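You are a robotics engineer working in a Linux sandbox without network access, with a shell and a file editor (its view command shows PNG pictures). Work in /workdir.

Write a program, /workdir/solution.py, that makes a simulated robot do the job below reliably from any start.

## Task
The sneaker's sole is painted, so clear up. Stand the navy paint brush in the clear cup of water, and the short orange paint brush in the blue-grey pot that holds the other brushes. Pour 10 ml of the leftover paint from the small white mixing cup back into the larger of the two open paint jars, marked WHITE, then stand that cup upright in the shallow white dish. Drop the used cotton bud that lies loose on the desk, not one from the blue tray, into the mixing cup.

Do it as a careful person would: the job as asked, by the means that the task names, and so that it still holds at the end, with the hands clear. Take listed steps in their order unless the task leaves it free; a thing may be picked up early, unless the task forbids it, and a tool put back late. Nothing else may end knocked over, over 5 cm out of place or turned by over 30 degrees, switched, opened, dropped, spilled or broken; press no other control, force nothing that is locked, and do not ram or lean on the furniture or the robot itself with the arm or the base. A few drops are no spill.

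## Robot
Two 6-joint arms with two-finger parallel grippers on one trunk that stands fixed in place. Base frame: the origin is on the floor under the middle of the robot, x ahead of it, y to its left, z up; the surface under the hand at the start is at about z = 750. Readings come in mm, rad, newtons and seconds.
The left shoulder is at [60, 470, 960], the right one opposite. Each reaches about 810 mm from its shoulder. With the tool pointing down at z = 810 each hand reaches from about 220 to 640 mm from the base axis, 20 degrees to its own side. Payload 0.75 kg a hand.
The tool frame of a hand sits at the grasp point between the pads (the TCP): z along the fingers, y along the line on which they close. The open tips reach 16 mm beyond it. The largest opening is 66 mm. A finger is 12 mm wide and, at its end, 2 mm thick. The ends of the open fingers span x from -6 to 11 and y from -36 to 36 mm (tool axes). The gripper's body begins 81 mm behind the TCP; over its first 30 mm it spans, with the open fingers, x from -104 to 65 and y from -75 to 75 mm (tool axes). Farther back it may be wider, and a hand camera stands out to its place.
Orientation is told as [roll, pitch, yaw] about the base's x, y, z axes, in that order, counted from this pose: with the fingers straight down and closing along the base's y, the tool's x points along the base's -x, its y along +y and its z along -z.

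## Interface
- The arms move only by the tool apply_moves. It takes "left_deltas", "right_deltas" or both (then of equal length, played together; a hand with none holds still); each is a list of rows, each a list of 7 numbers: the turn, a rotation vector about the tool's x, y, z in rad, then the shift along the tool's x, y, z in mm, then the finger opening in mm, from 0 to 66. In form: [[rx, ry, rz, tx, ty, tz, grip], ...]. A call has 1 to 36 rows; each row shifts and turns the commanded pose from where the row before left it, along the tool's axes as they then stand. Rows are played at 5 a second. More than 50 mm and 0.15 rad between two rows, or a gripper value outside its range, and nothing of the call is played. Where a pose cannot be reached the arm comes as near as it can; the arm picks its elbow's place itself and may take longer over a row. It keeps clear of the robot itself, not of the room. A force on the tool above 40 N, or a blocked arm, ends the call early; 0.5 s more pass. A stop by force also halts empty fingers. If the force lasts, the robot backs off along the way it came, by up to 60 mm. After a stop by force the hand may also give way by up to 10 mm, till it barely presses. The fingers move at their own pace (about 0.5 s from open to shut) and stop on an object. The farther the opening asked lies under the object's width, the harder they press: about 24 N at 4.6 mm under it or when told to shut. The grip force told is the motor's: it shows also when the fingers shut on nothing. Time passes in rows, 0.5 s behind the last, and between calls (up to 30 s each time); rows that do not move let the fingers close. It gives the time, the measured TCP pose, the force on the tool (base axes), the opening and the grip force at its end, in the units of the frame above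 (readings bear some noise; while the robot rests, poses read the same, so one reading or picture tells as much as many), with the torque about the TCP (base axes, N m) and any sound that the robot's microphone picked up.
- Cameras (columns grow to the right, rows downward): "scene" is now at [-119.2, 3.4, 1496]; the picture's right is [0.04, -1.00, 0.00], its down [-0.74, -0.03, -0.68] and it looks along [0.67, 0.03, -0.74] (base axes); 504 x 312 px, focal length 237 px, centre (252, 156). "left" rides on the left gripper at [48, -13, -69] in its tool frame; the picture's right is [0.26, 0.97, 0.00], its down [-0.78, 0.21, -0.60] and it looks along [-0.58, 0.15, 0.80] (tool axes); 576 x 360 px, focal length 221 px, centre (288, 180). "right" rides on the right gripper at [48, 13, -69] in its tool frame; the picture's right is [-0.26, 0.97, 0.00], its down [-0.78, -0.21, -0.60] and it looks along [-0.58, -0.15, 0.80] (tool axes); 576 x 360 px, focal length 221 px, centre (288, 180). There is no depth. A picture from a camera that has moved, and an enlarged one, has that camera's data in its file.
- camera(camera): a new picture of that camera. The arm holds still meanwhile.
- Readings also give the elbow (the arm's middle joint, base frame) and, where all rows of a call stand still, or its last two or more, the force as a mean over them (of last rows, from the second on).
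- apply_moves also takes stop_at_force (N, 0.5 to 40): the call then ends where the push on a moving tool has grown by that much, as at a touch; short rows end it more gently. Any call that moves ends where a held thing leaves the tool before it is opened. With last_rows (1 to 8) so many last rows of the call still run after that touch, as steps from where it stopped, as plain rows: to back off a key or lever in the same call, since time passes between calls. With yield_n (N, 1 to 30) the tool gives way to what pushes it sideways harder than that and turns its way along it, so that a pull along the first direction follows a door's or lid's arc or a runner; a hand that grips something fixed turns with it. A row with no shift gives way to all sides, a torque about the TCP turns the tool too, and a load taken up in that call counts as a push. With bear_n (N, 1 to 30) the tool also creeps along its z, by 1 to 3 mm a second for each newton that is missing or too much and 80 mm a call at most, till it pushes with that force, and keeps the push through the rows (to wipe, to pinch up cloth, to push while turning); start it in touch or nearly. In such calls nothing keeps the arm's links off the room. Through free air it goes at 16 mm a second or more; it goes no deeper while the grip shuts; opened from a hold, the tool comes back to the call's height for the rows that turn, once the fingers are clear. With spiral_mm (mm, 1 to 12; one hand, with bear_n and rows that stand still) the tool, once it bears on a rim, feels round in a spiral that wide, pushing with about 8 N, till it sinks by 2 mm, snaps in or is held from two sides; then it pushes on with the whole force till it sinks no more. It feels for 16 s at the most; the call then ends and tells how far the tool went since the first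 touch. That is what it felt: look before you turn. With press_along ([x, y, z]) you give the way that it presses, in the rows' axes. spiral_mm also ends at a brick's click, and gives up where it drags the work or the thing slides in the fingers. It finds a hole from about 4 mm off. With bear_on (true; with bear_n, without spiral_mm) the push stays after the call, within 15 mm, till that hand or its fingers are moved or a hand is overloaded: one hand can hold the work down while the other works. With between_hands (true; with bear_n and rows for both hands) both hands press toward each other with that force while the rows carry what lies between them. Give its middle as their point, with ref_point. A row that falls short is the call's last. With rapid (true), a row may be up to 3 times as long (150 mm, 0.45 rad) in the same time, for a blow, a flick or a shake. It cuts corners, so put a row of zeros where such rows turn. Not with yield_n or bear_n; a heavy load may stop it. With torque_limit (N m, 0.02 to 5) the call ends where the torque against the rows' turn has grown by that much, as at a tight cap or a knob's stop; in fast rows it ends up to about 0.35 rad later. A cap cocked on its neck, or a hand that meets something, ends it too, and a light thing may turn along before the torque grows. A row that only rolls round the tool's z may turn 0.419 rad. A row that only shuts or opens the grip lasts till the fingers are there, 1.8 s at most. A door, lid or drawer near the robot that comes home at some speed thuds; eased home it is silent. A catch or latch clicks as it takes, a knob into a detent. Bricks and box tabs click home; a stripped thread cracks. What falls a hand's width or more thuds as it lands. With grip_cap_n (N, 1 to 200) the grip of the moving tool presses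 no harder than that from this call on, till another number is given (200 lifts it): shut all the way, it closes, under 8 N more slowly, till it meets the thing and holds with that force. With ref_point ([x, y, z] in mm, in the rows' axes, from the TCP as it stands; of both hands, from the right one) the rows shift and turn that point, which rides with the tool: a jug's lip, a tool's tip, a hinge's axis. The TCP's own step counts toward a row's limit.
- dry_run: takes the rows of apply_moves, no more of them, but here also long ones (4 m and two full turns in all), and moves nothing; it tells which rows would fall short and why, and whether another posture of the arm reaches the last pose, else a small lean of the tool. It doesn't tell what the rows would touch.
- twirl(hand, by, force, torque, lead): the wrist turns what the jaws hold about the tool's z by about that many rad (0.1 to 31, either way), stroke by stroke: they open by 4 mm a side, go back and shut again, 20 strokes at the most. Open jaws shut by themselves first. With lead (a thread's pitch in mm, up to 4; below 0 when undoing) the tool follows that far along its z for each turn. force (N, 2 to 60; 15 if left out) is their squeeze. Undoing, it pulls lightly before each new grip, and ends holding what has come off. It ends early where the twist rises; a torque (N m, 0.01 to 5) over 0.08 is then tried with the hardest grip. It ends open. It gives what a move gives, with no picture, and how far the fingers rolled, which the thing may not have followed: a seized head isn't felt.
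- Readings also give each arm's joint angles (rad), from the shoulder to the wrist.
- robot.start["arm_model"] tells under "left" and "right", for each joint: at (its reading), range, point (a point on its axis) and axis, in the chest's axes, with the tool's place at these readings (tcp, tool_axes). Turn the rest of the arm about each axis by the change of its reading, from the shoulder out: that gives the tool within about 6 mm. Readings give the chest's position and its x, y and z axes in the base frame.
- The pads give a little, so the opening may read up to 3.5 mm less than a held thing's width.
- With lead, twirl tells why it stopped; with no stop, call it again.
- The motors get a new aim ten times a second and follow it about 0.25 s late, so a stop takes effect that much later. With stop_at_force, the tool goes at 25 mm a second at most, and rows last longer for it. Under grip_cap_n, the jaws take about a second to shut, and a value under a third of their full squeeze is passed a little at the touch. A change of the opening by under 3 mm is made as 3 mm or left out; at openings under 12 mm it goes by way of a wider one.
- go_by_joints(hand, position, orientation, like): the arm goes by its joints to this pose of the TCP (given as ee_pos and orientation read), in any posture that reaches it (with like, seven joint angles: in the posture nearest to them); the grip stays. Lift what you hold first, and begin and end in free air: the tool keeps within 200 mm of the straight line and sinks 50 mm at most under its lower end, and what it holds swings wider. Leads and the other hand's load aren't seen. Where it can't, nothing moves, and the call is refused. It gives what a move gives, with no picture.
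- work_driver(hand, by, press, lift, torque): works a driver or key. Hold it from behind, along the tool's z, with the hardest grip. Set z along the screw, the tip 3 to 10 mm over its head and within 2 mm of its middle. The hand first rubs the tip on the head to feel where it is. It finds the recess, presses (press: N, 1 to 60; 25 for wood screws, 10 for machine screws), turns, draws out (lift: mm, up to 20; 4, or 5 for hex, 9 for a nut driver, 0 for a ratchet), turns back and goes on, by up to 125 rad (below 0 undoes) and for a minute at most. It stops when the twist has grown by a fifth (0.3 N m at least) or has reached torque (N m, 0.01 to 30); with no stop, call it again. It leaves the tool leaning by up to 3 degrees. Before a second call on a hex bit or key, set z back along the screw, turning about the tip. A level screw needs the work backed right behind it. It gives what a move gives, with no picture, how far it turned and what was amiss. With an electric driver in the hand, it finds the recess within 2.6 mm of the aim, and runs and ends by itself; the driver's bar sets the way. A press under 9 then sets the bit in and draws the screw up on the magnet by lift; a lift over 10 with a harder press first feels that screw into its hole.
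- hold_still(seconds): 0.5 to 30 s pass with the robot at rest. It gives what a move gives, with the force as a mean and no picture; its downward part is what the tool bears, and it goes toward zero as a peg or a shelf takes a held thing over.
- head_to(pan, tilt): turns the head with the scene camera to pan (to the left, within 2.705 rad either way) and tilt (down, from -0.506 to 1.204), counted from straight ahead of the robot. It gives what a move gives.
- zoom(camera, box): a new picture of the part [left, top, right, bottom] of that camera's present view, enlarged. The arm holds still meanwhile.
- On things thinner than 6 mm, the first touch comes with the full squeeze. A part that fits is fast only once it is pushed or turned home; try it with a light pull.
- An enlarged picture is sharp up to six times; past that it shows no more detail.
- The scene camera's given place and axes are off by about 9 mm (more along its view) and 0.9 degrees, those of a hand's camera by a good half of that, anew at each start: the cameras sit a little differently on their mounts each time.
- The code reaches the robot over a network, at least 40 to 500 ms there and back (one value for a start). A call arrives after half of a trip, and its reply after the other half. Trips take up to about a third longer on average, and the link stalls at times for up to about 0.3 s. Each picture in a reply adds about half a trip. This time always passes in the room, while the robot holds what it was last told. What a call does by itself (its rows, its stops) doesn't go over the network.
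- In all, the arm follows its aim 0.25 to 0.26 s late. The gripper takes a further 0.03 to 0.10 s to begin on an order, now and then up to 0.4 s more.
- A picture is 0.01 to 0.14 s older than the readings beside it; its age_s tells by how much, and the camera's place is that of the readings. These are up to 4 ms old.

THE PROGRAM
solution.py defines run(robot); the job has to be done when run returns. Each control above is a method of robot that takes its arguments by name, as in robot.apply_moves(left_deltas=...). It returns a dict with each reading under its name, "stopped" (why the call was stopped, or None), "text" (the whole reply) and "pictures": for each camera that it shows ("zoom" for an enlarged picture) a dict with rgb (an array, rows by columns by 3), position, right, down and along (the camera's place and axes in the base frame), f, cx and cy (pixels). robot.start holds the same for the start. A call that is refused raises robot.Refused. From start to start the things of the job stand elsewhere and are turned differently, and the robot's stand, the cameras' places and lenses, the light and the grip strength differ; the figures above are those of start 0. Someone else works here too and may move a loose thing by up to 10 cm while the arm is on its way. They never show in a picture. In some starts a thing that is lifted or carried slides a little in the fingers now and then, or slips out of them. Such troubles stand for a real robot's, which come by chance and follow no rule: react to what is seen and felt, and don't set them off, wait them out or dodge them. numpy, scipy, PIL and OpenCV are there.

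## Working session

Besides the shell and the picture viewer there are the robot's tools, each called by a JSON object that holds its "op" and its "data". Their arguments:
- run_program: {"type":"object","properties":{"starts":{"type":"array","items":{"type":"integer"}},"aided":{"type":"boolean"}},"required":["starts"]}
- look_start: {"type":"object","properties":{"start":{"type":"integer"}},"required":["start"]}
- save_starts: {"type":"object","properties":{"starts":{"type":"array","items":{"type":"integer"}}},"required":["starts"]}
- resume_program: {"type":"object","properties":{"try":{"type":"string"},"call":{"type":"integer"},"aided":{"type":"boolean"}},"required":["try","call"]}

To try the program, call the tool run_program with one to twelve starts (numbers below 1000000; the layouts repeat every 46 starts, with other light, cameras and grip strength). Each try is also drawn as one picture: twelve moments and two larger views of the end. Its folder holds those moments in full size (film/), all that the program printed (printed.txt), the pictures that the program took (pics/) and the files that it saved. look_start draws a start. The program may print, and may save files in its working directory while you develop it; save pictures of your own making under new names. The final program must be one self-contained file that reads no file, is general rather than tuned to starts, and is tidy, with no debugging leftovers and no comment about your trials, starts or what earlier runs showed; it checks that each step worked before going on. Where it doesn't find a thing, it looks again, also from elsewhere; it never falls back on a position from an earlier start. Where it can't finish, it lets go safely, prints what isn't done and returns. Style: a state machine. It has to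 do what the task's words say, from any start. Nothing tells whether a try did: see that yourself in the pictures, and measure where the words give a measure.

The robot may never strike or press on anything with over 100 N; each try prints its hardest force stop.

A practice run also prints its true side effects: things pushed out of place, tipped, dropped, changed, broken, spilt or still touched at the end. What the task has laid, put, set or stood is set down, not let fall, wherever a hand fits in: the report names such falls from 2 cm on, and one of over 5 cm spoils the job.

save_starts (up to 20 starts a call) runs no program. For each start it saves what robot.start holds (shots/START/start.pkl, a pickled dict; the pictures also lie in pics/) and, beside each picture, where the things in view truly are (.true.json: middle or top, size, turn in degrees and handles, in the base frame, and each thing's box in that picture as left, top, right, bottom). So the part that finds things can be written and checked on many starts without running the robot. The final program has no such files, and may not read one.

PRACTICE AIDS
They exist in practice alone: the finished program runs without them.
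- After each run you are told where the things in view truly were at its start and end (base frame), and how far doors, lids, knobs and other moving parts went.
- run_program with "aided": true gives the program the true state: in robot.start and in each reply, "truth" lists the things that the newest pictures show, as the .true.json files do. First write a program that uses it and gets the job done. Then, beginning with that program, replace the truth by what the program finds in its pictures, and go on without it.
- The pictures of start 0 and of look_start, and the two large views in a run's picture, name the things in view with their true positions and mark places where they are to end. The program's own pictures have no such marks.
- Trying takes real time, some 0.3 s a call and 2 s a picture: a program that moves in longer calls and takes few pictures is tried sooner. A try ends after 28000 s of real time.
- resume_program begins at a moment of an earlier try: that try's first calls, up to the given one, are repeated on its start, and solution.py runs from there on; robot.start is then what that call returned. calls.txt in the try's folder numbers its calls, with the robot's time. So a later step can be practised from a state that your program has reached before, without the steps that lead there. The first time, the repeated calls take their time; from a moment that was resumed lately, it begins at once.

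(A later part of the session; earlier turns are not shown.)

View /workdir/tmp/a1.png

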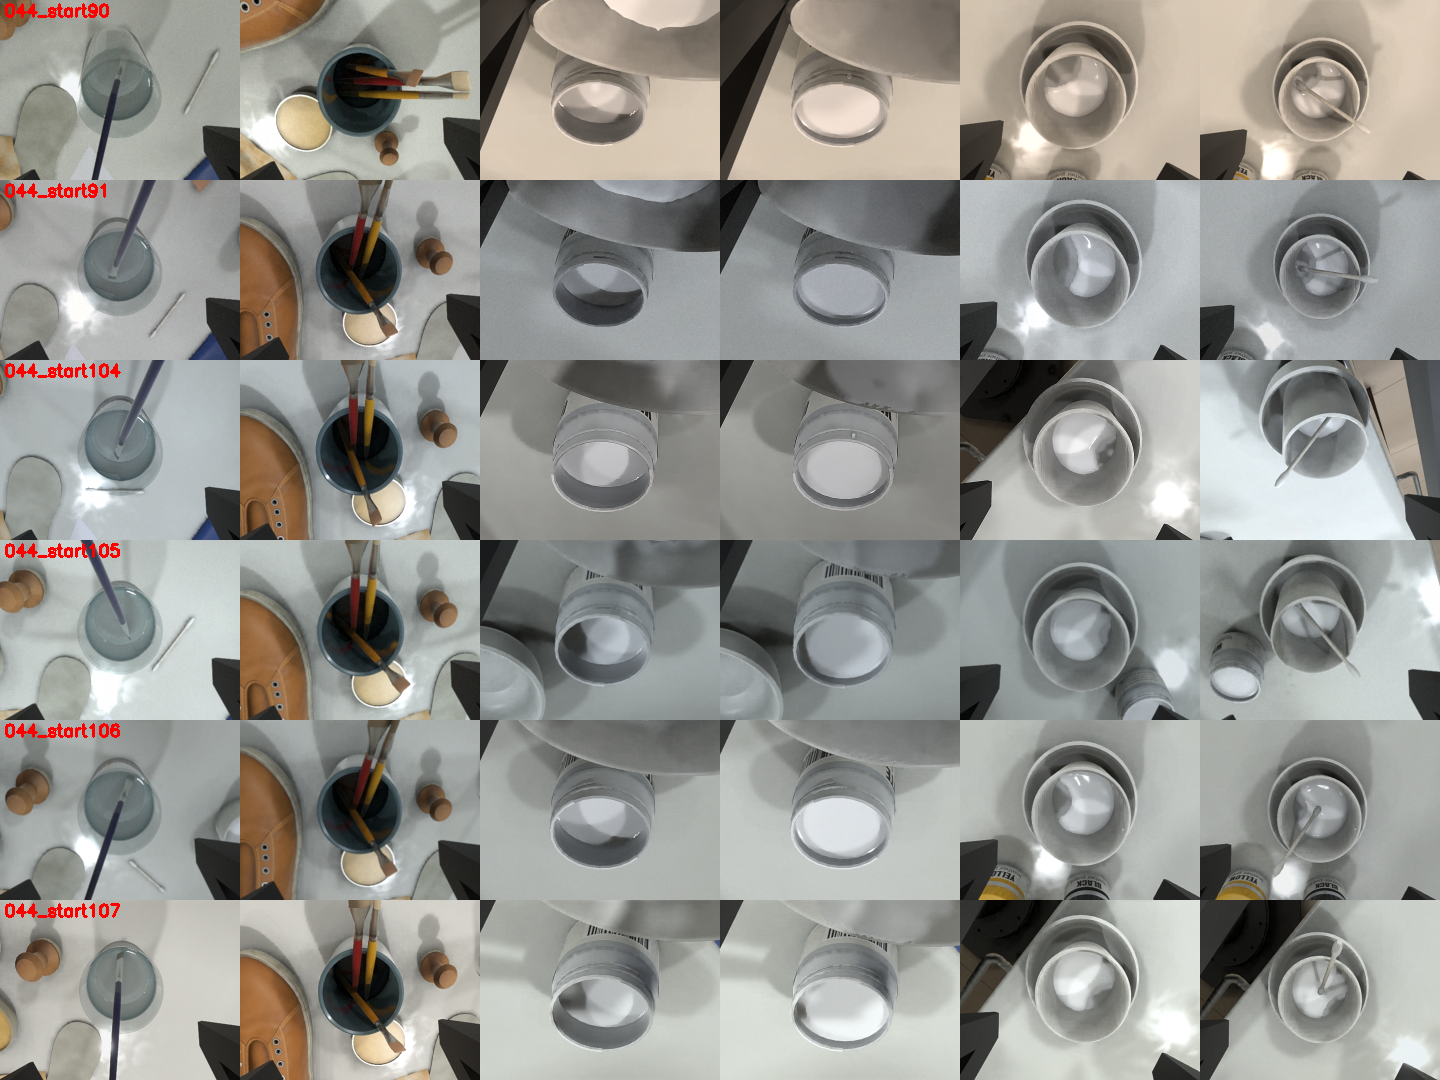

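View /workdir/tmp/a.png

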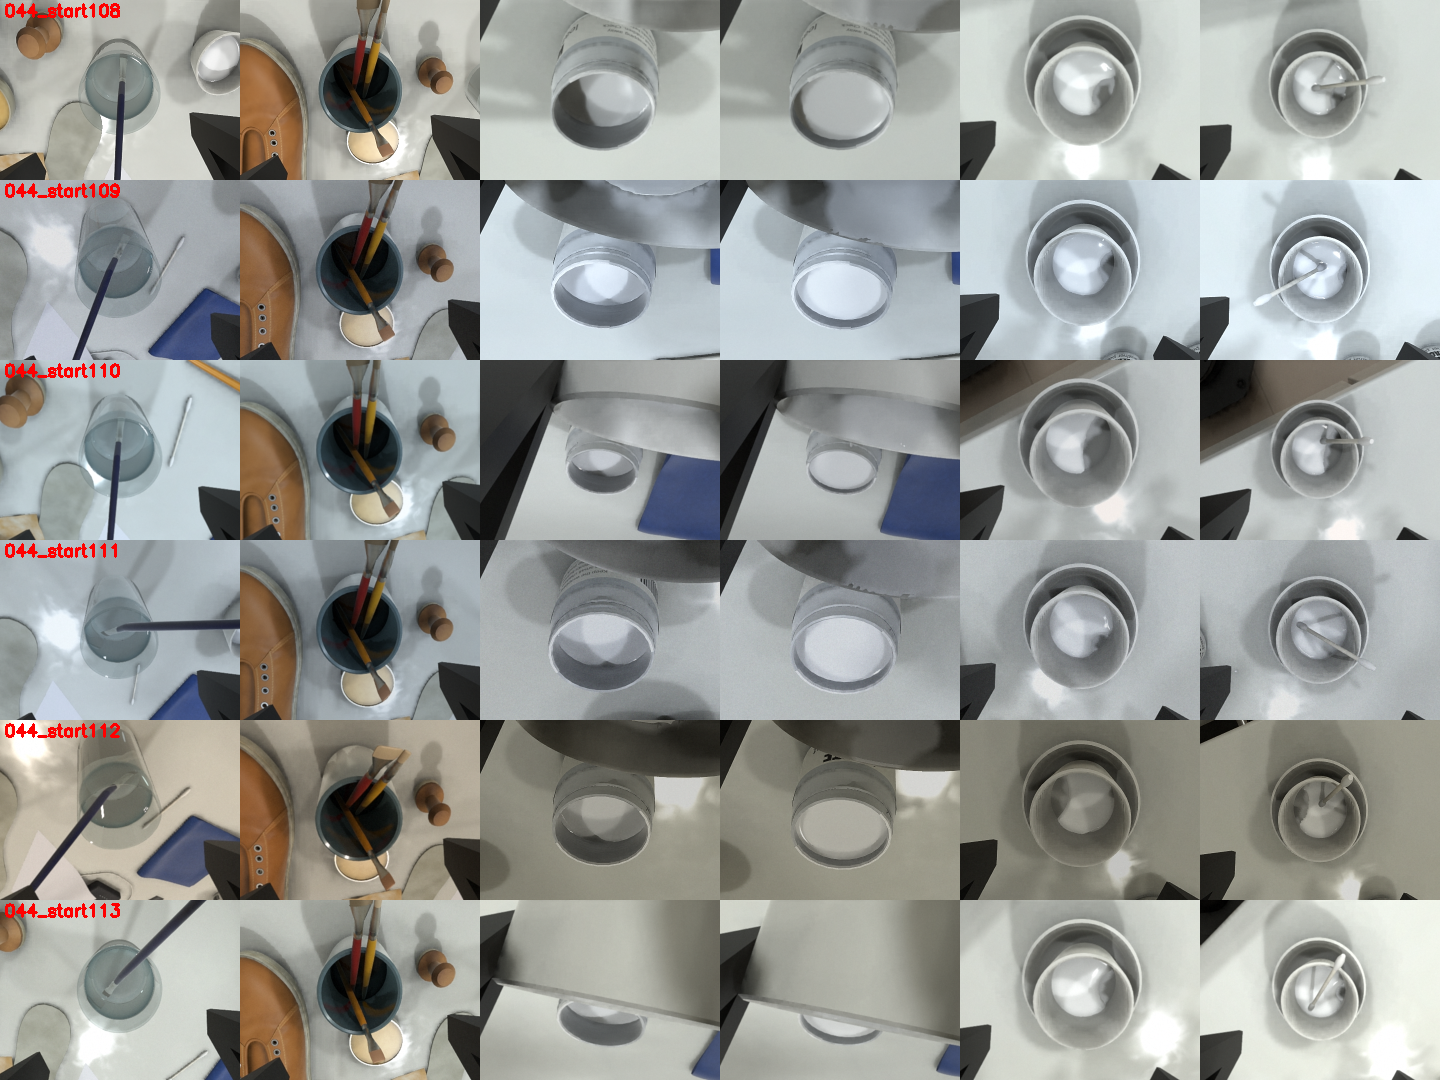

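{"op": "run_program", "data": {"starts": [114,161,116,117,118,119,120,121,122,123,138]}}

```text
start 114: the program ran to its end; ended at 585 s after 354 calls; force stops 0; side effects: none; picture: runs/045_start114/film.png
truly, at the start (base frame, mm): navy paint brush middle [301.0, -348.0, 753.0], turned -20.0 degrees; rinsing cup middle [484.0, -113.0, 793.0], turned -58.0 degrees; short orange paint brush middle [293.0, -191.0, 753.0], turned 96.0 degrees; brush pot middle [505.0, -325.0, 800.0], turned 180.0 degrees; mixing cup middle [250.0, -50.0, 773.0], turned 30.0 degrees; white paint jar middle [313.0, 77.0, 771.0], turned 95.0 degrees; white paint dish middle [352.0, 327.0, 764.0], turned -101.0 degrees; cotton bud middle [523.0, 2.0, 752.0], turned 28.0 degrees; yellow jar cap middle [484.0, 246.0, 789.0], turned -90.0 degrees; yellow paint jar middle [484.0, 246.0, 771.0], turned -90.0 degrees; folded cleaning cloth middle [555.0, 110.0, 753.0], its own corners [[617.0, 180.0, 751.0], [610.0, 180.0, 753.0], [611.0, 176.0, 754.0], [615.0, 173.0, 756.0]], 27% lying open; red jar cap middle [547.0, 266.0, 789.0], turned -90.0 degrees; black jar cap middle [486.0, 322.0, 789.0], turned -90.0 degrees; yellow paint brush middle [484.0, -319.0, 837.0], turned -178.0 degrees; red paint jar middle [547.0, 266.0, 771.0], turned -90.0 degrees; black paint jar middle [486.0, 322.0, 771.0], turned -90.0 degrees
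truly, at the end (base frame, mm): navy paint brush middle [511.0, -129.0, 842.0], turned 152.0 degrees; rinsing cup middle [484.0, -113.0, 793.0], turned -58.0 degrees; short orange paint brush middle [522.0, -324.0, 822.0], turned 59.0 degrees; brush pot middle [505.0, -325.0, 800.0], turned 180.0 degrees; mixing cup middle [296.0, 365.0, 780.0], turned 36.0 degrees; white paint jar middle [313.0, 77.0, 771.0], turned 95.0 degrees; white paint dish middle [297.0, 365.0, 764.0], turned -101.0 degrees; cotton bud middle [284.0, 381.0, 800.0], turned 120.0 degrees; black jar cap middle [486.0, 322.0, 789.0], turned -90.0 degrees; sponge middle [520.0, 530.0, 766.0]; black paint jar middle [486.0, 322.0, 771.0], turned -90.0 degrees; small spray bottle middle [530.0, 670.0, 862.0], turned -150.0 degrees; yellow jar cap middle [484.0, 246.0, 789.0], turned -90.0 degrees; yellow paint jar middle [484.0, 246.0, 771.0], turned -90.0 degrees; wax dauber middle [492.0, -242.0, 785.0], turned 180.0 degrees; red jar cap middle [547.0, 266.0, 789.0], turned -90.0 degrees
truly, parts that move: middle desk drawer slides from 0 (shut) to 220 (open) mm: 0 at the start, 0 to 0 on the way, 0 at the end; right desk drawer slides from 0 (shut) to 220 (open) mm: 0 at the start, 0 to 0 on the way, 0 at the end; left desk drawer slides from 0 (shut) to 220 (open) mm: 0 at the start, 0 to 0 on the way, 0 at the end
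by its level the jar has got 10.2 ml

start 161: the program ran to its end; ended at 450 s after 306 calls; force stops 0; side effects: none; picture: runs/045_start161/film.png
truly, at the start (base frame, mm): navy paint brush middle [246.0, -268.0, 753.0], turned -64.0 degrees; rinsing cup middle [444.0, -60.0, 793.0], turned 43.0 degrees; short orange paint brush middle [265.0, -115.0, 753.0], turned -18.0 degrees; brush pot middle [455.0, -275.0, 800.0], turned 180.0 degrees; mixing cup middle [314.0, 67.0, 773.0], turned -79.0 degrees; white paint jar middle [396.0, 52.0, 771.0], turned -38.0 degrees; white paint dish middle [299.0, 273.0, 764.0], turned 65.0 degrees; yellow paint brush middle [434.0, -269.0, 837.0], turned -178.0 degrees; wax dauber middle [442.0, -192.0, 785.0], turned 180.0 degrees; open wax tin middle [540.0, -245.0, 760.0], turned 180.0 degrees; yellow jar cap middle [434.0, 296.0, 789.0], turned -90.0 degrees; yellow paint jar middle [434.0, 296.0, 771.0], turned -90.0 degrees; folded cleaning cloth middle [505.0, 160.0, 753.0], its own corners [[567.0, 230.0, 751.0], [560.0, 230.0, 753.0], [561.0, 226.0, 754.0], [565.0, 223.0, 756.0]], 27% lying open; red jar cap middle [497.0, 316.0, 789.0], turned -90.0 degrees; black jar cap middle [436.0, 372.0, 789.0], turned -90.0 degrees; grey insole middle [632.0, -127.0, 752.0], turned 3.0 degrees
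truly, at the end (base frame, mm): rinsing cup middle [444.0, -60.0, 793.0], turned 43.0 degrees; brush pot middle [455.0, -275.0, 800.0], turned 180.0 degrees; mixing cup middle [298.0, 274.0, 780.0], turned 130.0 degrees; white paint jar middle [396.0, 52.0, 771.0], turned -38.0 degrees; white paint dish middle [299.0, 273.0, 764.0], turned 65.0 degrees; cotton bud middle [288.0, 263.0, 801.0], turned -125.0 degrees; black jar cap middle [436.0, 372.0, 789.0], turned -90.0 degrees; red paint brush middle [434.0, -281.0, 837.0], turned 179.0 degrees; yellow paint brush middle [434.0, -269.0, 837.0], turned -178.0 degrees; black paint jar middle [436.0, 372.0, 771.0], turned -90.0 degrees; yellow jar cap middle [434.0, 296.0, 789.0], turned -90.0 degrees; sponge middle [470.0, 580.0, 766.0]; yellow paint jar middle [434.0, 296.0, 771.0], turned -90.0 degrees; red jar cap middle [497.0, 316.0, 789.0], turned -90.0 degrees; kitchen scale tare button middle [454.0, -655.0, 769.0], slid to -0.0 (shut 0.0, open 2.0); small spray bottle middle [480.0, 720.0, 862.0], turned -150.0 degrees
truly, parts that move: kitchen scale tare button slides from 0 (shut) to 2 (open) mm: -0 at the start, -0 to -0 on the way, -0 at the end; small spray bottle trigger turns from 0 (shut) to 20 (open) degrees: -0 at the start, -0 to -0 on the way, -0 at the end
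by its level the jar has got 10.7 ml

start 116: the program ran to its end; ended at 509 s after 335 calls; force stops 0; side effects: none; picture: runs/045_start116/film.png
truly, at the start (base frame, mm): navy paint brush middle [313.0, -309.0, 753.0], turned -134.0 degrees; rinsing cup middle [472.0, -175.0, 793.0], turned -4.0 degrees; short orange paint brush middle [377.0, -90.0, 753.0], turned 119.0 degrees; brush pot middle [505.0, -325.0, 800.0], turned 180.0 degrees; mixing cup middle [364.0, 37.0, 773.0], turned -36.0 degrees; white paint jar middle [408.0, 173.0, 771.0], turned 85.0 degrees; white paint dish middle [353.0, 269.0, 764.0], turned -179.0 degrees; cotton bud middle [517.0, -11.0, 752.0], turned -15.0 degrees; red paint brush middle [485.0, -332.0, 838.0], turned 179.0 degrees; yellow paint brush middle [484.0, -319.0, 837.0], turned -178.0 degrees; yellow jar cap middle [484.0, 246.0, 789.0], turned -90.0 degrees; wax dauber middle [492.0, -242.0, 785.0], turned -180.0 degrees; yellow paint jar middle [484.0, 246.0, 771.0], turned -90.0 degrees; folded cleaning cloth middle [555.0, 110.0, 753.0], its own corners [[617.0, 180.0, 751.0], [610.0, 181.0, 753.0], [611.0, 177.0, 754.0], [615.0, 173.0, 756.0]], 27% lying open; black jar cap middle [486.0, 322.0, 789.0], turned -90.0 degrees; red jar cap middle [547.0, 266.0, 789.0], turned -90.0 degrees
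truly, at the end (base frame, mm): navy paint brush middle [441.0, -168.0, 844.0], turned -15.0 degrees; rinsing cup middle [472.0, -175.0, 793.0], turned -4.0 degrees; short orange paint brush middle [521.0, -327.0, 822.0], turned 45.0 degrees; brush pot middle [505.0, -325.0, 800.0], turned 180.0 degrees; mixing cup middle [352.0, 268.0, 780.0], turned 38.0 degrees; white paint jar middle [408.0, 173.0, 771.0], turned 85.0 degrees; white paint dish middle [353.0, 269.0, 764.0], turned -179.0 degrees; cotton bud middle [355.0, 288.0, 800.0], turned -103.0 degrees; black jar cap middle [486.0, 322.0, 789.0], turned -90.0 degrees; sponge middle [520.0, 530.0, 766.0]; small spray bottle middle [530.0, 670.0, 862.0], turned -150.0 degrees; black paint jar middle [486.0, 322.0, 771.0], turned -90.0 degrees; yellow jar cap middle [484.0, 246.0, 789.0], turned -90.0 degrees; wax dauber middle [492.0, -242.0, 785.0], turned -180.0 degrees; yellow paint jar middle [484.0, 246.0, 771.0], turned -90.0 degrees; red jar cap middle [547.0, 266.0, 789.0], turned -90.0 degrees
truly, parts that move: small spray bottle trigger turns from 0 (shut) to 20 (open) degrees: -0 at the start, -0 to -0 on the way, -0 at the end; right desk drawer slides from 0 (shut) to 220 (open) mm: 0 at the start, 0 to 0 on the way, 0 at the end
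by its level the jar has got 10.6 ml

start 117: the program ran to its end; ended at 473 s after 310 calls; force stops 0; side effects: none; picture: runs/045_start117/film.png
truly, at the start (base frame, mm): navy paint brush middle [327.0, -90.0, 753.0], turned -64.0 degrees; rinsing cup middle [526.0, 67.0, 793.0], turned 3.0 degrees; short orange paint brush middle [337.0, 53.0, 753.0], turned 165.0 degrees; brush pot middle [555.0, -175.0, 800.0], turned 180.0 degrees; mixing cup middle [340.0, 170.0, 773.0], turned 154.0 degrees; white paint jar middle [419.0, 218.0, 771.0], turned 1.0 degrees; white paint dish middle [347.0, 305.0, 764.0], turned 112.0 degrees; cotton bud middle [549.0, 146.0, 752.0], turned 122.0 degrees; red paint brush middle [535.0, -182.0, 838.0], turned 179.0 degrees; yellow paint brush middle [534.0, -169.0, 837.0], turned -178.0 degrees; wax dauber middle [542.0, -92.0, 785.0], turned -180.0 degrees; yellow jar cap middle [534.0, 396.0, 789.0], turned -90.0 degrees; black jar cap middle [536.0, 472.0, 789.0], turned -90.0 degrees; yellow paint jar middle [534.0, 396.0, 771.0], turned -90.0 degrees; red jar cap middle [597.0, 416.0, 789.0], turned -90.0 degrees; black paint jar middle [536.0, 472.0, 771.0], turned -90.0 degrees
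truly, at the end (base frame, mm): navy paint brush middle [507.0, 42.0, 842.0], turned 48.0 degrees; rinsing cup middle [526.0, 67.0, 793.0], turned 3.0 degrees; short orange paint brush middle [571.0, -175.0, 821.0], turned 53.0 degrees; brush pot middle [555.0, -175.0, 800.0], turned 180.0 degrees; mixing cup middle [345.0, 306.0, 780.0], turned -133.0 degrees; white paint jar middle [419.0, 218.0, 771.0], turned 1.0 degrees; white paint dish middle [347.0, 305.0, 764.0], turned 112.0 degrees; cotton bud middle [347.0, 288.0, 798.0], turned -91.0 degrees; black jar cap middle [536.0, 472.0, 789.0], turned -90.0 degrees; yellow jar cap middle [534.0, 396.0, 789.0], turned -90.0 degrees; black paint jar middle [536.0, 472.0, 771.0], turned -90.0 degrees; yellow paint jar middle [534.0, 396.0, 771.0], turned -90.0 degrees; kitchen scale tare button middle [554.0, -555.0, 769.0], slid to -0.0 (shut 0.0, open 2.0); red jar cap middle [597.0, 416.0, 789.0], turned -90.0 degrees; red paint jar middle [597.0, 416.0, 771.0], turned -90.0 degrees; right desk drawer middle [359.0, -385.0, 633.0], slid to 0.0 (shut 0.0, open 220.0)
truly, parts that move: right desk drawer slides from 0 (shut) to 220 (open) mm: 0 at the start, 0 to 0 on the way, 0 at the end; kitchen scale tare button slides from 0 (shut) to 2 (open) mm: -0 at the start, -0 to -0 on the way, -0 at the end; middle desk drawer slides from 0 (shut) to 220 (open) mm: 0 at the start, 0 to 0 on the way, 0 at the end
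by its level the jar has got 9.9 ml

start 118: the program ran to its end; ended at 547 s after 368 calls; force stops 0; side effects: none; picture: runs/045_start118/film.png
truly, at the start (base frame, mm): navy paint brush middle [333.0, -220.0, 753.0], turned -45.0 degrees; rinsing cup middle [455.0, -50.0, 793.0], turned -30.0 degrees; short orange paint brush middle [255.0, -77.0, 753.0], turned -149.0 degrees; brush pot middle [505.0, -225.0, 800.0], turned 180.0 degrees; mixing cup middle [257.0, 192.0, 773.0], turned -136.0 degrees; white paint jar middle [450.0, 254.0, 771.0], turned 125.0 degrees; white paint dish middle [353.0, 157.0, 764.0], turned -5.0 degrees; cotton bud middle [520.0, 60.0, 752.0], turned 132.0 degrees; red paint brush middle [485.0, -232.0, 838.0], turned 179.0 degrees; yellow paint brush middle [484.0, -219.0, 837.0], turned -178.0 degrees; wax dauber middle [492.0, -142.0, 785.0], turned -180.0 degrees; yellow jar cap middle [484.0, 346.0, 789.0], turned -90.0 degrees; yellow paint jar middle [484.0, 346.0, 771.0], turned -90.0 degrees
truly, at the end (base frame, mm): navy paint brush middle [424.0, -46.0, 842.0], turned -8.0 degrees; rinsing cup middle [455.0, -50.0, 793.0], turned -30.0 degrees; brush pot middle [505.0, -225.0, 800.0], turned 180.0 degrees; mixing cup middle [352.0, 156.0, 780.0], turned -78.0 degrees; white paint jar middle [450.0, 254.0, 771.0], turned 125.0 degrees; white paint dish middle [353.0, 157.0, 764.0], turned -5.0 degrees; cotton bud middle [355.0, 142.0, 795.0], turned -80.0 degrees; black jar cap middle [486.0, 422.0, 789.0], turned -90.0 degrees; yellow jar cap middle [484.0, 346.0, 789.0], turned -90.0 degrees; black paint jar middle [486.0, 422.0, 771.0], turned -90.0 degrees; yellow paint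 jar middle [484.0, 346.0, 771.0], turned -90.0 degrees; kitchen scale tare button middle [504.0, -605.0, 769.0], slid to -0.0 (shut 0.0, open 2.0); red jar cap middle [547.0, 366.0, 789.0], turned -90.0 degrees; yellow paint brush middle [484.0, -219.0, 837.0], turned -178.0 degrees; red paint jar middle [547.0, 366.0, 771.0], turned -90.0 degrees; sponge middle [520.0, 630.0, 766.0]
truly, parts that move: kitchen scale tare button slides from 0 (shut) to 2 (open) mm: -0 at the start, -0 to -0 on the way, -0 at the end; middle desk drawer slides from 0 (shut) to 220 (open) mm: 0 at the start, 0 to 0 on the way, 0 at the end
by its level the jar has got 10.7 ml

start 119: the program ran to its end; ended at 521 s after 337 calls; force stops 0; side effects: none; picture: runs/045_start119/film.png
truly, at the start (base frame, mm): navy paint brush middle [301.0, -298.0, 753.0], turned 129.0 degrees; rinsing cup middle [408.0, -65.0, 793.0], turned 117.0 degrees; short orange paint brush middle [302.0, 20.0, 753.0], turned -169.0 degrees; brush pot middle [455.0, -225.0, 800.0], turned 180.0 degrees; mixing cup middle [287.0, 138.0, 773.0], turned -86.0 degrees; white paint jar middle [360.0, 266.0, 771.0], turned -139.0 degrees; white paint dish middle [298.0, 421.0, 764.0], turned -36.0 degrees; cotton bud middle [432.0, 95.0, 752.0], turned 71.0 degrees; red paint brush middle [435.0, -232.0, 838.0], turned 179.0 degrees; yellow paint brush middle [434.0, -219.0, 837.0], turned -178.0 degrees; yellow jar cap middle [434.0, 346.0, 789.0], turned -90.0 degrees; wax dauber middle [442.0, -142.0, 785.0], turned -180.0 degrees; red jar cap middle [497.0, 366.0, 789.0], turned -90.0 degrees; yellow paint jar middle [434.0, 346.0, 771.0], turned -90.0 degrees; folded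 cleaning cloth middle [505.0, 210.0, 753.0], its own corners [[567.0, 280.0, 751.0], [560.0, 281.0, 753.0], [561.0, 277.0, 754.0], [565.0, 273.0, 756.0]], 27% lying open; black jar cap middle [436.0, 422.0, 789.0], turned -90.0 degrees
truly, at the end (base frame, mm): rinsing cup middle [408.0, -65.0, 793.0], turned 117.0 degrees; short orange paint brush middle [471.0, -232.0, 822.0], turned -79.0 degrees; brush pot middle [455.0, -225.0, 800.0], turned 180.0 degrees; mixing cup middle [296.0, 421.0, 780.0], turned -60.0 degrees; white paint jar middle [360.0, 266.0, 771.0], turned -139.0 degrees; white paint dish middle [298.0, 421.0, 764.0], turned -36.0 degrees; cotton bud middle [281.0, 434.0, 799.0], turned 136.0 degrees; black jar cap middle [436.0, 422.0, 789.0], turned -90.0 degrees; yellow jar cap middle [434.0, 346.0, 789.0], turned -90.0 degrees; black paint jar middle [436.0, 422.0, 771.0], turned -90.0 degrees; red paint brush middle [435.0, -232.0, 838.0], turned 179.0 degrees; yellow paint jar middle [434.0, 346.0, 771.0], turned -90.0 degrees; red jar cap middle [497.0, 366.0, 789.0], turned -90.0 degrees; kitchen scale tare button middle [454.0, -605.0, 769.0], slid to -0.0 (shut 0.0, open 2.0); yellow paint brush middle [434.0, -220.0, 838.0], turned -178.0 degrees; red paint jar middle [497.0, 366.0, 771.0], turned -90.0 degrees
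truly, parts that move: kitchen scale tare button slides from 0 (shut) to 2 (open) mm: -0 at the start, -0 to -0 on the way, -0 at the end
trouble: the right arm fell short of a pose
by its level the jar has got 9.4 ml

start 120: the program ran to its end; ended at 603 s after 368 calls; force stops 0; side effects: none; picture: runs/045_start120/film.png
truly, at the start (base frame, mm): navy paint brush middle [351.0, -165.0, 753.0], turned -164.0 degrees; rinsing cup middle [569.0, 9.0, 793.0], turned -2.0 degrees; short orange paint brush middle [341.0, -85.0, 753.0], turned 174.0 degrees; brush pot middle [505.0, -225.0, 800.0], turned 180.0 degrees; mixing cup middle [431.0, -13.0, 773.0], turned -141.0 degrees; white paint jar middle [398.0, 249.0, 771.0], turned -154.0 degrees; white paint dish middle [237.0, 188.0, 764.0], turned 178.0 degrees; cotton bud middle [487.0, 62.0, 752.0], turned -151.0 degrees; red paint brush middle [485.0, -232.0, 838.0], turned 179.0 degrees; yellow paint brush middle [484.0, -219.0, 837.0], turned -178.0 degrees; wax dauber middle [492.0, -142.0, 785.0], turned 180.0 degrees; open wax tin middle [590.0, -195.0, 760.0], turned 180.0 degrees; yellow jar cap middle [484.0, 346.0, 789.0], turned -90.0 degrees; brown sneaker middle [629.0, -335.0, 801.0], turned -176.0 degrees
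truly, at the end (base frame, mm): navy paint brush middle [598.0, -2.0, 842.0], turned 160.0 degrees; rinsing cup middle [569.0, 9.0, 793.0], turned -2.0 degrees; short orange paint brush middle [520.0, -224.0, 821.0], turned 55.0 degrees; brush pot middle [505.0, -225.0, 800.0], turned 180.0 degrees; mixing cup middle [302.0, 130.0, 780.0], turned 146.0 degrees; white paint jar middle [398.0, 249.0, 771.0], turned -154.0 degrees; white paint dish middle [302.0, 128.0, 764.0], turned 177.0 degrees; cotton bud middle [313.0, 145.0, 799.0], turned 42.0 degrees; black jar cap middle [486.0, 422.0, 789.0], turned -90.0 degrees; yellow jar cap middle [484.0, 346.0, 789.0], turned -90.0 degrees; black paint jar middle [486.0, 422.0, 771.0], turned -90.0 degrees; yellow paint jar middle [484.0, 346.0, 771.0], turned -90.0 degrees; red paint brush middle [485.0, -230.0, 837.0], turned -179.0 degrees; kitchen scale tare button middle [504.0, -605.0, 769.0], slid to -0.0 (shut 0.0, open 2.0); red jar cap middle [547.0, 366.0, 789.0], turned -90.0 degrees; yellow paint brush middle [484.0, -219.0, 837.0], turned -178.0 degrees
truly, parts that move: kitchen scale tare button slides from 0 (shut) to 2 (open) mm: -0 at the start, -0 to -0 on the way, -0 at the end; middle desk drawer slides from 0 (shut) to 220 (open) mm: 0 at the start, 0 to 0 on the way, 0 at the end
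by its level the jar has got 9.7 ml

start 121: the program ran to its end; ended at 474 s after 325 calls; force stops 0; side effects: none; picture: runs/045_start121/film.png
truly, at the start (base frame, mm): navy paint brush middle [272.0, -350.0, 753.0], turned 151.0 degrees; rinsing cup middle [496.0, -163.0, 793.0], turned 180.0 degrees; short orange paint brush middle [374.0, -154.0, 753.0], turned 33.0 degrees; brush pot middle [505.0, -325.0, 800.0], turned 180.0 degrees; mixing cup middle [416.0, -35.0, 773.0], turned -129.0 degrees; white paint jar middle [338.0, 81.0, 771.0], turned 175.0 degrees; white paint dish middle [345.0, 327.0, 764.0], turned -47.0 degrees; yellow paint brush middle [484.0, -319.0, 837.0], turned -178.0 degrees; wax dauber middle [492.0, -242.0, 785.0], turned 180.0 degrees; open wax tin middle [590.0, -295.0, 760.0], turned 180.0 degrees; yellow jar cap middle [484.0, 246.0, 789.0], turned -90.0 degrees; yellow paint jar middle [484.0, 246.0, 771.0], turned -90.0 degrees; brown sneaker middle [629.0, -435.0, 801.0], turned -176.0 degrees; grey insole middle [682.0, -177.0, 752.0], turned 3.0 degrees; black jar cap middle [486.0, 322.0, 789.0], turned -90.0 degrees; folded cleaning cloth middle [555.0, 110.0, 753.0], its own corners [[617.0, 180.0, 751.0], [610.0, 180.0, 753.0], [611.0, 176.0, 754.0], [615.0, 173.0, 756.0]], 27% lying open
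truly, at the end (base frame, mm): navy paint brush middle [524.0, -178.0, 842.0], turned 149.0 degrees; rinsing cup middle [496.0, -163.0, 793.0], turned 180.0 degrees; short orange paint brush middle [522.0, -322.0, 822.0], turned 66.0 degrees; brush pot middle [505.0, -325.0, 800.0], turned 180.0 degrees; mixing cup middle [344.0, 325.0, 780.0], turned -26.0 degrees; white paint jar middle [338.0, 81.0, 771.0], turned 175.0 degrees; white paint dish middle [345.0, 327.0, 764.0], turned -47.0 degrees; cotton bud middle [348.0, 343.0, 798.0], turned 75.0 degrees; black jar cap middle [486.0, 322.0, 789.0], turned -90.0 degrees; sponge middle [520.0, 530.0, 766.0]; small spray bottle middle [530.0, 670.0, 862.0], turned -150.0 degrees; black paint jar middle [486.0, 322.0, 771.0], turned -90.0 degrees; yellow jar cap middle [484.0, 246.0, 789.0], turned -90.0 degrees; wax dauber middle [492.0, -242.0, 785.0], turned 180.0 degrees; yellow paint jar middle [484.0, 246.0, 771.0], turned -90.0 degrees; red jar cap middle [547.0, 266.0, 789.0], turned -90.0 degrees
truly, parts that move: right desk drawer slides from 0 (shut) to 220 (open) mm: 0 at the start, 0 to 0 on the way, 0 at the end; small spray bottle trigger turns from 0 (shut) to 20 (open) degrees: -0 at the start, -0 to -0 on the way, -0 at the end; middle desk drawer slides from 0 (shut) to 220 (open) mm: 0 at the start, 0 to 0 on the way, 0 at the end
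by its level the jar has got 9.8 ml

start 122: the program ran to its end; ended at 631 s after 326 calls; force stops 0; side effects: none; picture: runs/045_start122/film.png
truly, at the start (base frame, mm): navy paint brush middle [276.0, -355.0, 753.0], turned 118.0 degrees; rinsing cup middle [439.0, -106.0, 793.0], turned 56.0 degrees; short orange paint brush middle [235.0, -71.0, 753.0], turned -39.0 degrees; brush pot middle [455.0, -275.0, 800.0], turned 180.0 degrees; mixing cup middle [381.0, 125.0, 773.0], turned -180.0 degrees; white paint jar middle [310.0, 128.0, 771.0], turned 104.0 degrees; white paint dish middle [348.0, 249.0, 764.0], turned 82.0 degrees; cotton bud middle [498.0, -21.0, 752.0], turned -42.0 degrees; red paint brush middle [435.0, -282.0, 838.0], turned 179.0 degrees; yellow paint brush middle [434.0, -269.0, 837.0], turned -178.0 degrees; wax dauber middle [442.0, -192.0, 785.0], turned 180.0 degrees; open wax tin middle [540.0, -245.0, 760.0], turned 180.0 degrees; yellow jar cap middle [434.0, 296.0, 789.0], turned -90.0 degrees; brown sneaker middle [579.0, -385.0, 801.0], turned -176.0 degrees; yellow paint jar middle [434.0, 296.0, 771.0], turned -90.0 degrees; grey insole middle [632.0, -127.0, 752.0], turned 3.0 degrees
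truly, at the end (base frame, mm): rinsing cup middle [439.0, -106.0, 793.0], turned 56.0 degrees; short orange paint brush middle [472.0, -272.0, 822.0], turned 68.0 degrees; brush pot middle [455.0, -275.0, 800.0], turned 180.0 degrees; mixing cup middle [346.0, 251.0, 780.0], turned -122.0 degrees; white paint jar middle [310.0, 128.0, 771.0], turned 104.0 degrees; white paint dish middle [348.0, 249.0, 764.0], turned 82.0 degrees; cotton bud middle [341.0, 266.0, 796.0], turned -75.0 degrees; red paint brush middle [434.0, -281.0, 837.0], turned 179.0 degrees; black jar cap middle [436.0, 372.0, 789.0], turned -90.0 degrees; yellow paint brush middle [434.0, -269.0, 837.0], turned -178.0 degrees; black paint jar middle [436.0, 372.0, 771.0], turned -90.0 degrees; yellow jar cap middle [434.0, 296.0, 789.0], turned -90.0 degrees; sponge middle [470.0, 580.0, 766.0]; yellow paint jar middle [434.0, 296.0, 771.0], turned -90.0 degrees; red jar cap middle [497.0, 316.0, 789.0], turned -90.0 degrees; kitchen scale tare button middle [454.0, -655.0, 769.0], slid to -0.0 (shut 0.0, open 2.0)
truly, parts that move: kitchen scale tare button slides from 0 (shut) to 2 (open) mm: -0 at the start, -0 to -0 on the way, -0 at the end
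by its level the jar has got 9.4 ml
trouble: the cotton bud does not show where it was expected

start 123: the program ran to its end; ended at 606 s after 422 calls; force stops 0; side effects: none; picture: runs/045_start123/film.png
truly, at the start (base frame, mm): navy paint brush middle [234.0, -338.0, 753.0], turned -72.0 degrees; rinsing cup middle [456.0, -160.0, 793.0], turned 104.0 degrees; short orange paint brush middle [322.0, -135.0, 753.0], turned -44.0 degrees; brush pot middle [505.0, -325.0, 800.0], turned 180.0 degrees; mixing cup middle [298.0, 41.0, 773.0], turned 30.0 degrees; white paint jar middle [439.0, 174.0, 771.0], turned -104.0 degrees; white paint dish middle [246.0, 314.0, 764.0], turned -153.0 degrees; cotton bud middle [469.0, -76.0, 752.0], turned -136.0 degrees; yellow jar cap middle [484.0, 246.0, 789.0], turned -90.0 degrees; yellow paint jar middle [484.0, 246.0, 771.0], turned -90.0 degrees; folded cleaning cloth middle [555.0, 110.0, 753.0], its own corners [[617.0, 180.0, 751.0], [610.0, 180.0, 753.0], [611.0, 176.0, 754.0], [615.0, 173.0, 756.0]], 27% lying open; red jar cap middle [547.0, 266.0, 789.0], turned -90.0 degrees; black jar cap middle [486.0, 322.0, 789.0], turned -90.0 degrees; yellow paint brush middle [484.0, -319.0, 837.0], turned -178.0 degrees; red paint jar middle [547.0, 266.0, 771.0], turned -90.0 degrees; black paint jar middle [486.0, 322.0, 771.0], turned -90.0 degrees
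truly, at the end (base frame, mm): navy paint brush middle [425.0, -168.0, 844.0], turned 12.0 degrees; rinsing cup middle [456.0, -160.0, 793.0], turned 104.0 degrees; short orange paint brush middle [522.0, -322.0, 822.0], turned 67.0 degrees; brush pot middle [505.0, -325.0, 800.0], turned 180.0 degrees; mixing cup middle [245.0, 314.0, 780.0], turned 44.0 degrees; white paint jar middle [439.0, 174.0, 771.0], turned -104.0 degrees; white paint dish middle [246.0, 314.0, 764.0], turned -153.0 degrees; cotton bud middle [240.0, 333.0, 799.0], turned -73.0 degrees; black jar cap middle [486.0, 322.0, 789.0], turned -90.0 degrees; sponge middle [520.0, 530.0, 766.0]; small spray bottle middle [530.0, 670.0, 862.0], turned -150.0 degrees; black paint jar middle [486.0, 322.0, 771.0], turned -90.0 degrees; yellow jar cap middle [484.0, 246.0, 789.0], turned -90.0 degrees; wax dauber middle [492.0, -242.0, 785.0], turned 180.0 degrees; yellow paint jar middle [484.0, 246.0, 771.0], turned -90.0 degrees; red jar cap middle [547.0, 266.0, 789.0], turned -90.0 degrees
truly, parts that move: middle desk drawer slides from 0 (shut) to 220 (open) mm: 0 at the start, 0 to 0 on the way, 0 at the end; small spray bottle trigger turns from 0 (shut) to 20 (open) degrees: -0 at the start, -0 to -0 on the way, -0 at the end; right desk drawer slides from 0 (shut) to 220 (open) mm: 0 at the start, 0 to 0 on the way, 0 at the end; left desk drawer slides from 0 (shut) to 220 (open) mm: 0 at the start, 0 to 0 on the way, 0 at the end
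trouble: the right arm was stopped: stopped in row 7 (right hand): the held thing left the tool; the commanded pose is now the measured one
trouble: the navy brush is not in the hand
by its level the jar has got 10.1 ml

start 138: the program ran to its end; ended at 559 s after 312 calls; force stops 0; side effects: none; picture: runs/045_start138/film.png
truly, at the start (base frame, mm): navy paint brush middle [391.0, -273.0, 753.0], turned 78.0 degrees; rinsing cup middle [490.0, -2.0, 793.0], turned -123.0 degrees; short orange paint brush middle [296.0, 21.0, 753.0], turned 166.0 degrees; brush pot middle [505.0, -225.0, 800.0], turned 180.0 degrees; mixing cup middle [343.0, 189.0, 773.0], turned 171.0 degrees; white paint jar middle [439.0, 181.0, 771.0], turned 26.0 degrees; white paint dish middle [314.0, 403.0, 764.0], turned 55.0 degrees; cotton bud middle [514.0, 84.0, 752.0], turned -163.0 degrees; yellow paint brush middle [484.0, -219.0, 837.0], turned -178.0 degrees; wax dauber middle [492.0, -142.0, 785.0], turned 180.0 degrees; open wax tin middle [590.0, -195.0, 760.0], turned 180.0 degrees; yellow jar cap middle [484.0, 346.0, 789.0], turned -90.0 degrees; yellow paint jar middle [484.0, 346.0, 771.0], turned -90.0 degrees; black jar cap middle [486.0, 422.0, 789.0], turned -90.0 degrees; grey insole middle [682.0, -77.0, 752.0], turned 3.0 degrees; red jar cap middle [547.0, 366.0, 789.0], turned -90.0 degrees
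truly, at the end (base frame, mm): navy paint brush middle [465.0, -23.0, 845.0], turned 40.0 degrees; rinsing cup middle [490.0, -2.0, 793.0], turned -123.0 degrees; short orange paint brush middle [522.0, -223.0, 822.0], turned 63.0 degrees; brush pot middle [505.0, -225.0, 800.0], turned 180.0 degrees; mixing cup middle [314.0, 402.0, 780.0], turned 158.0 degrees; white paint jar middle [439.0, 181.0, 771.0], turned 26.0 degrees; white paint dish middle [314.0, 403.0, 764.0], turned 55.0 degrees; cotton bud middle [312.0, 383.0, 799.0], turned 91.0 degrees; black jar cap middle [486.0, 422.0, 789.0], turned -90.0 degrees; yellow jar cap middle [484.0, 346.0, 789.0], turned -90.0 degrees; black paint jar middle [486.0, 422.0, 771.0], turned -90.0 degrees; yellow paint jar middle [484.0, 346.0, 771.0], turned -90.0 degrees; kitchen scale tare button middle [504.0, -605.0, 769.0], slid to -0.0 (shut 0.0, open 2.0); red jar cap middle [547.0, 366.0, 789.0], turned -90.0 degrees; red paint jar middle [547.0, 366.0, 771.0], turned -90.0 degrees; sponge middle [520.0, 630.0, 766.0]
truly, parts that move: kitchen scale tare button slides from 0 (shut) to 2 (open) mm: -0 at the start, -0 to -0 on the way, -0 at the end; middle desk drawer slides from 0 (shut) to 220 (open) mm: 0 at the start, 0 to 0 on the way, 0 at the end
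by its level the jar has got 10.8 ml
```

```bash
cd /workdir && ./py tmp/sheet2.py 045_start{114,161,116,117,118,119} && cp tmp/a.png tmp/a1.png && ./py tmp/sheet2.py 045_start{120,121,122,123,138}
```

```text
(no output)
```

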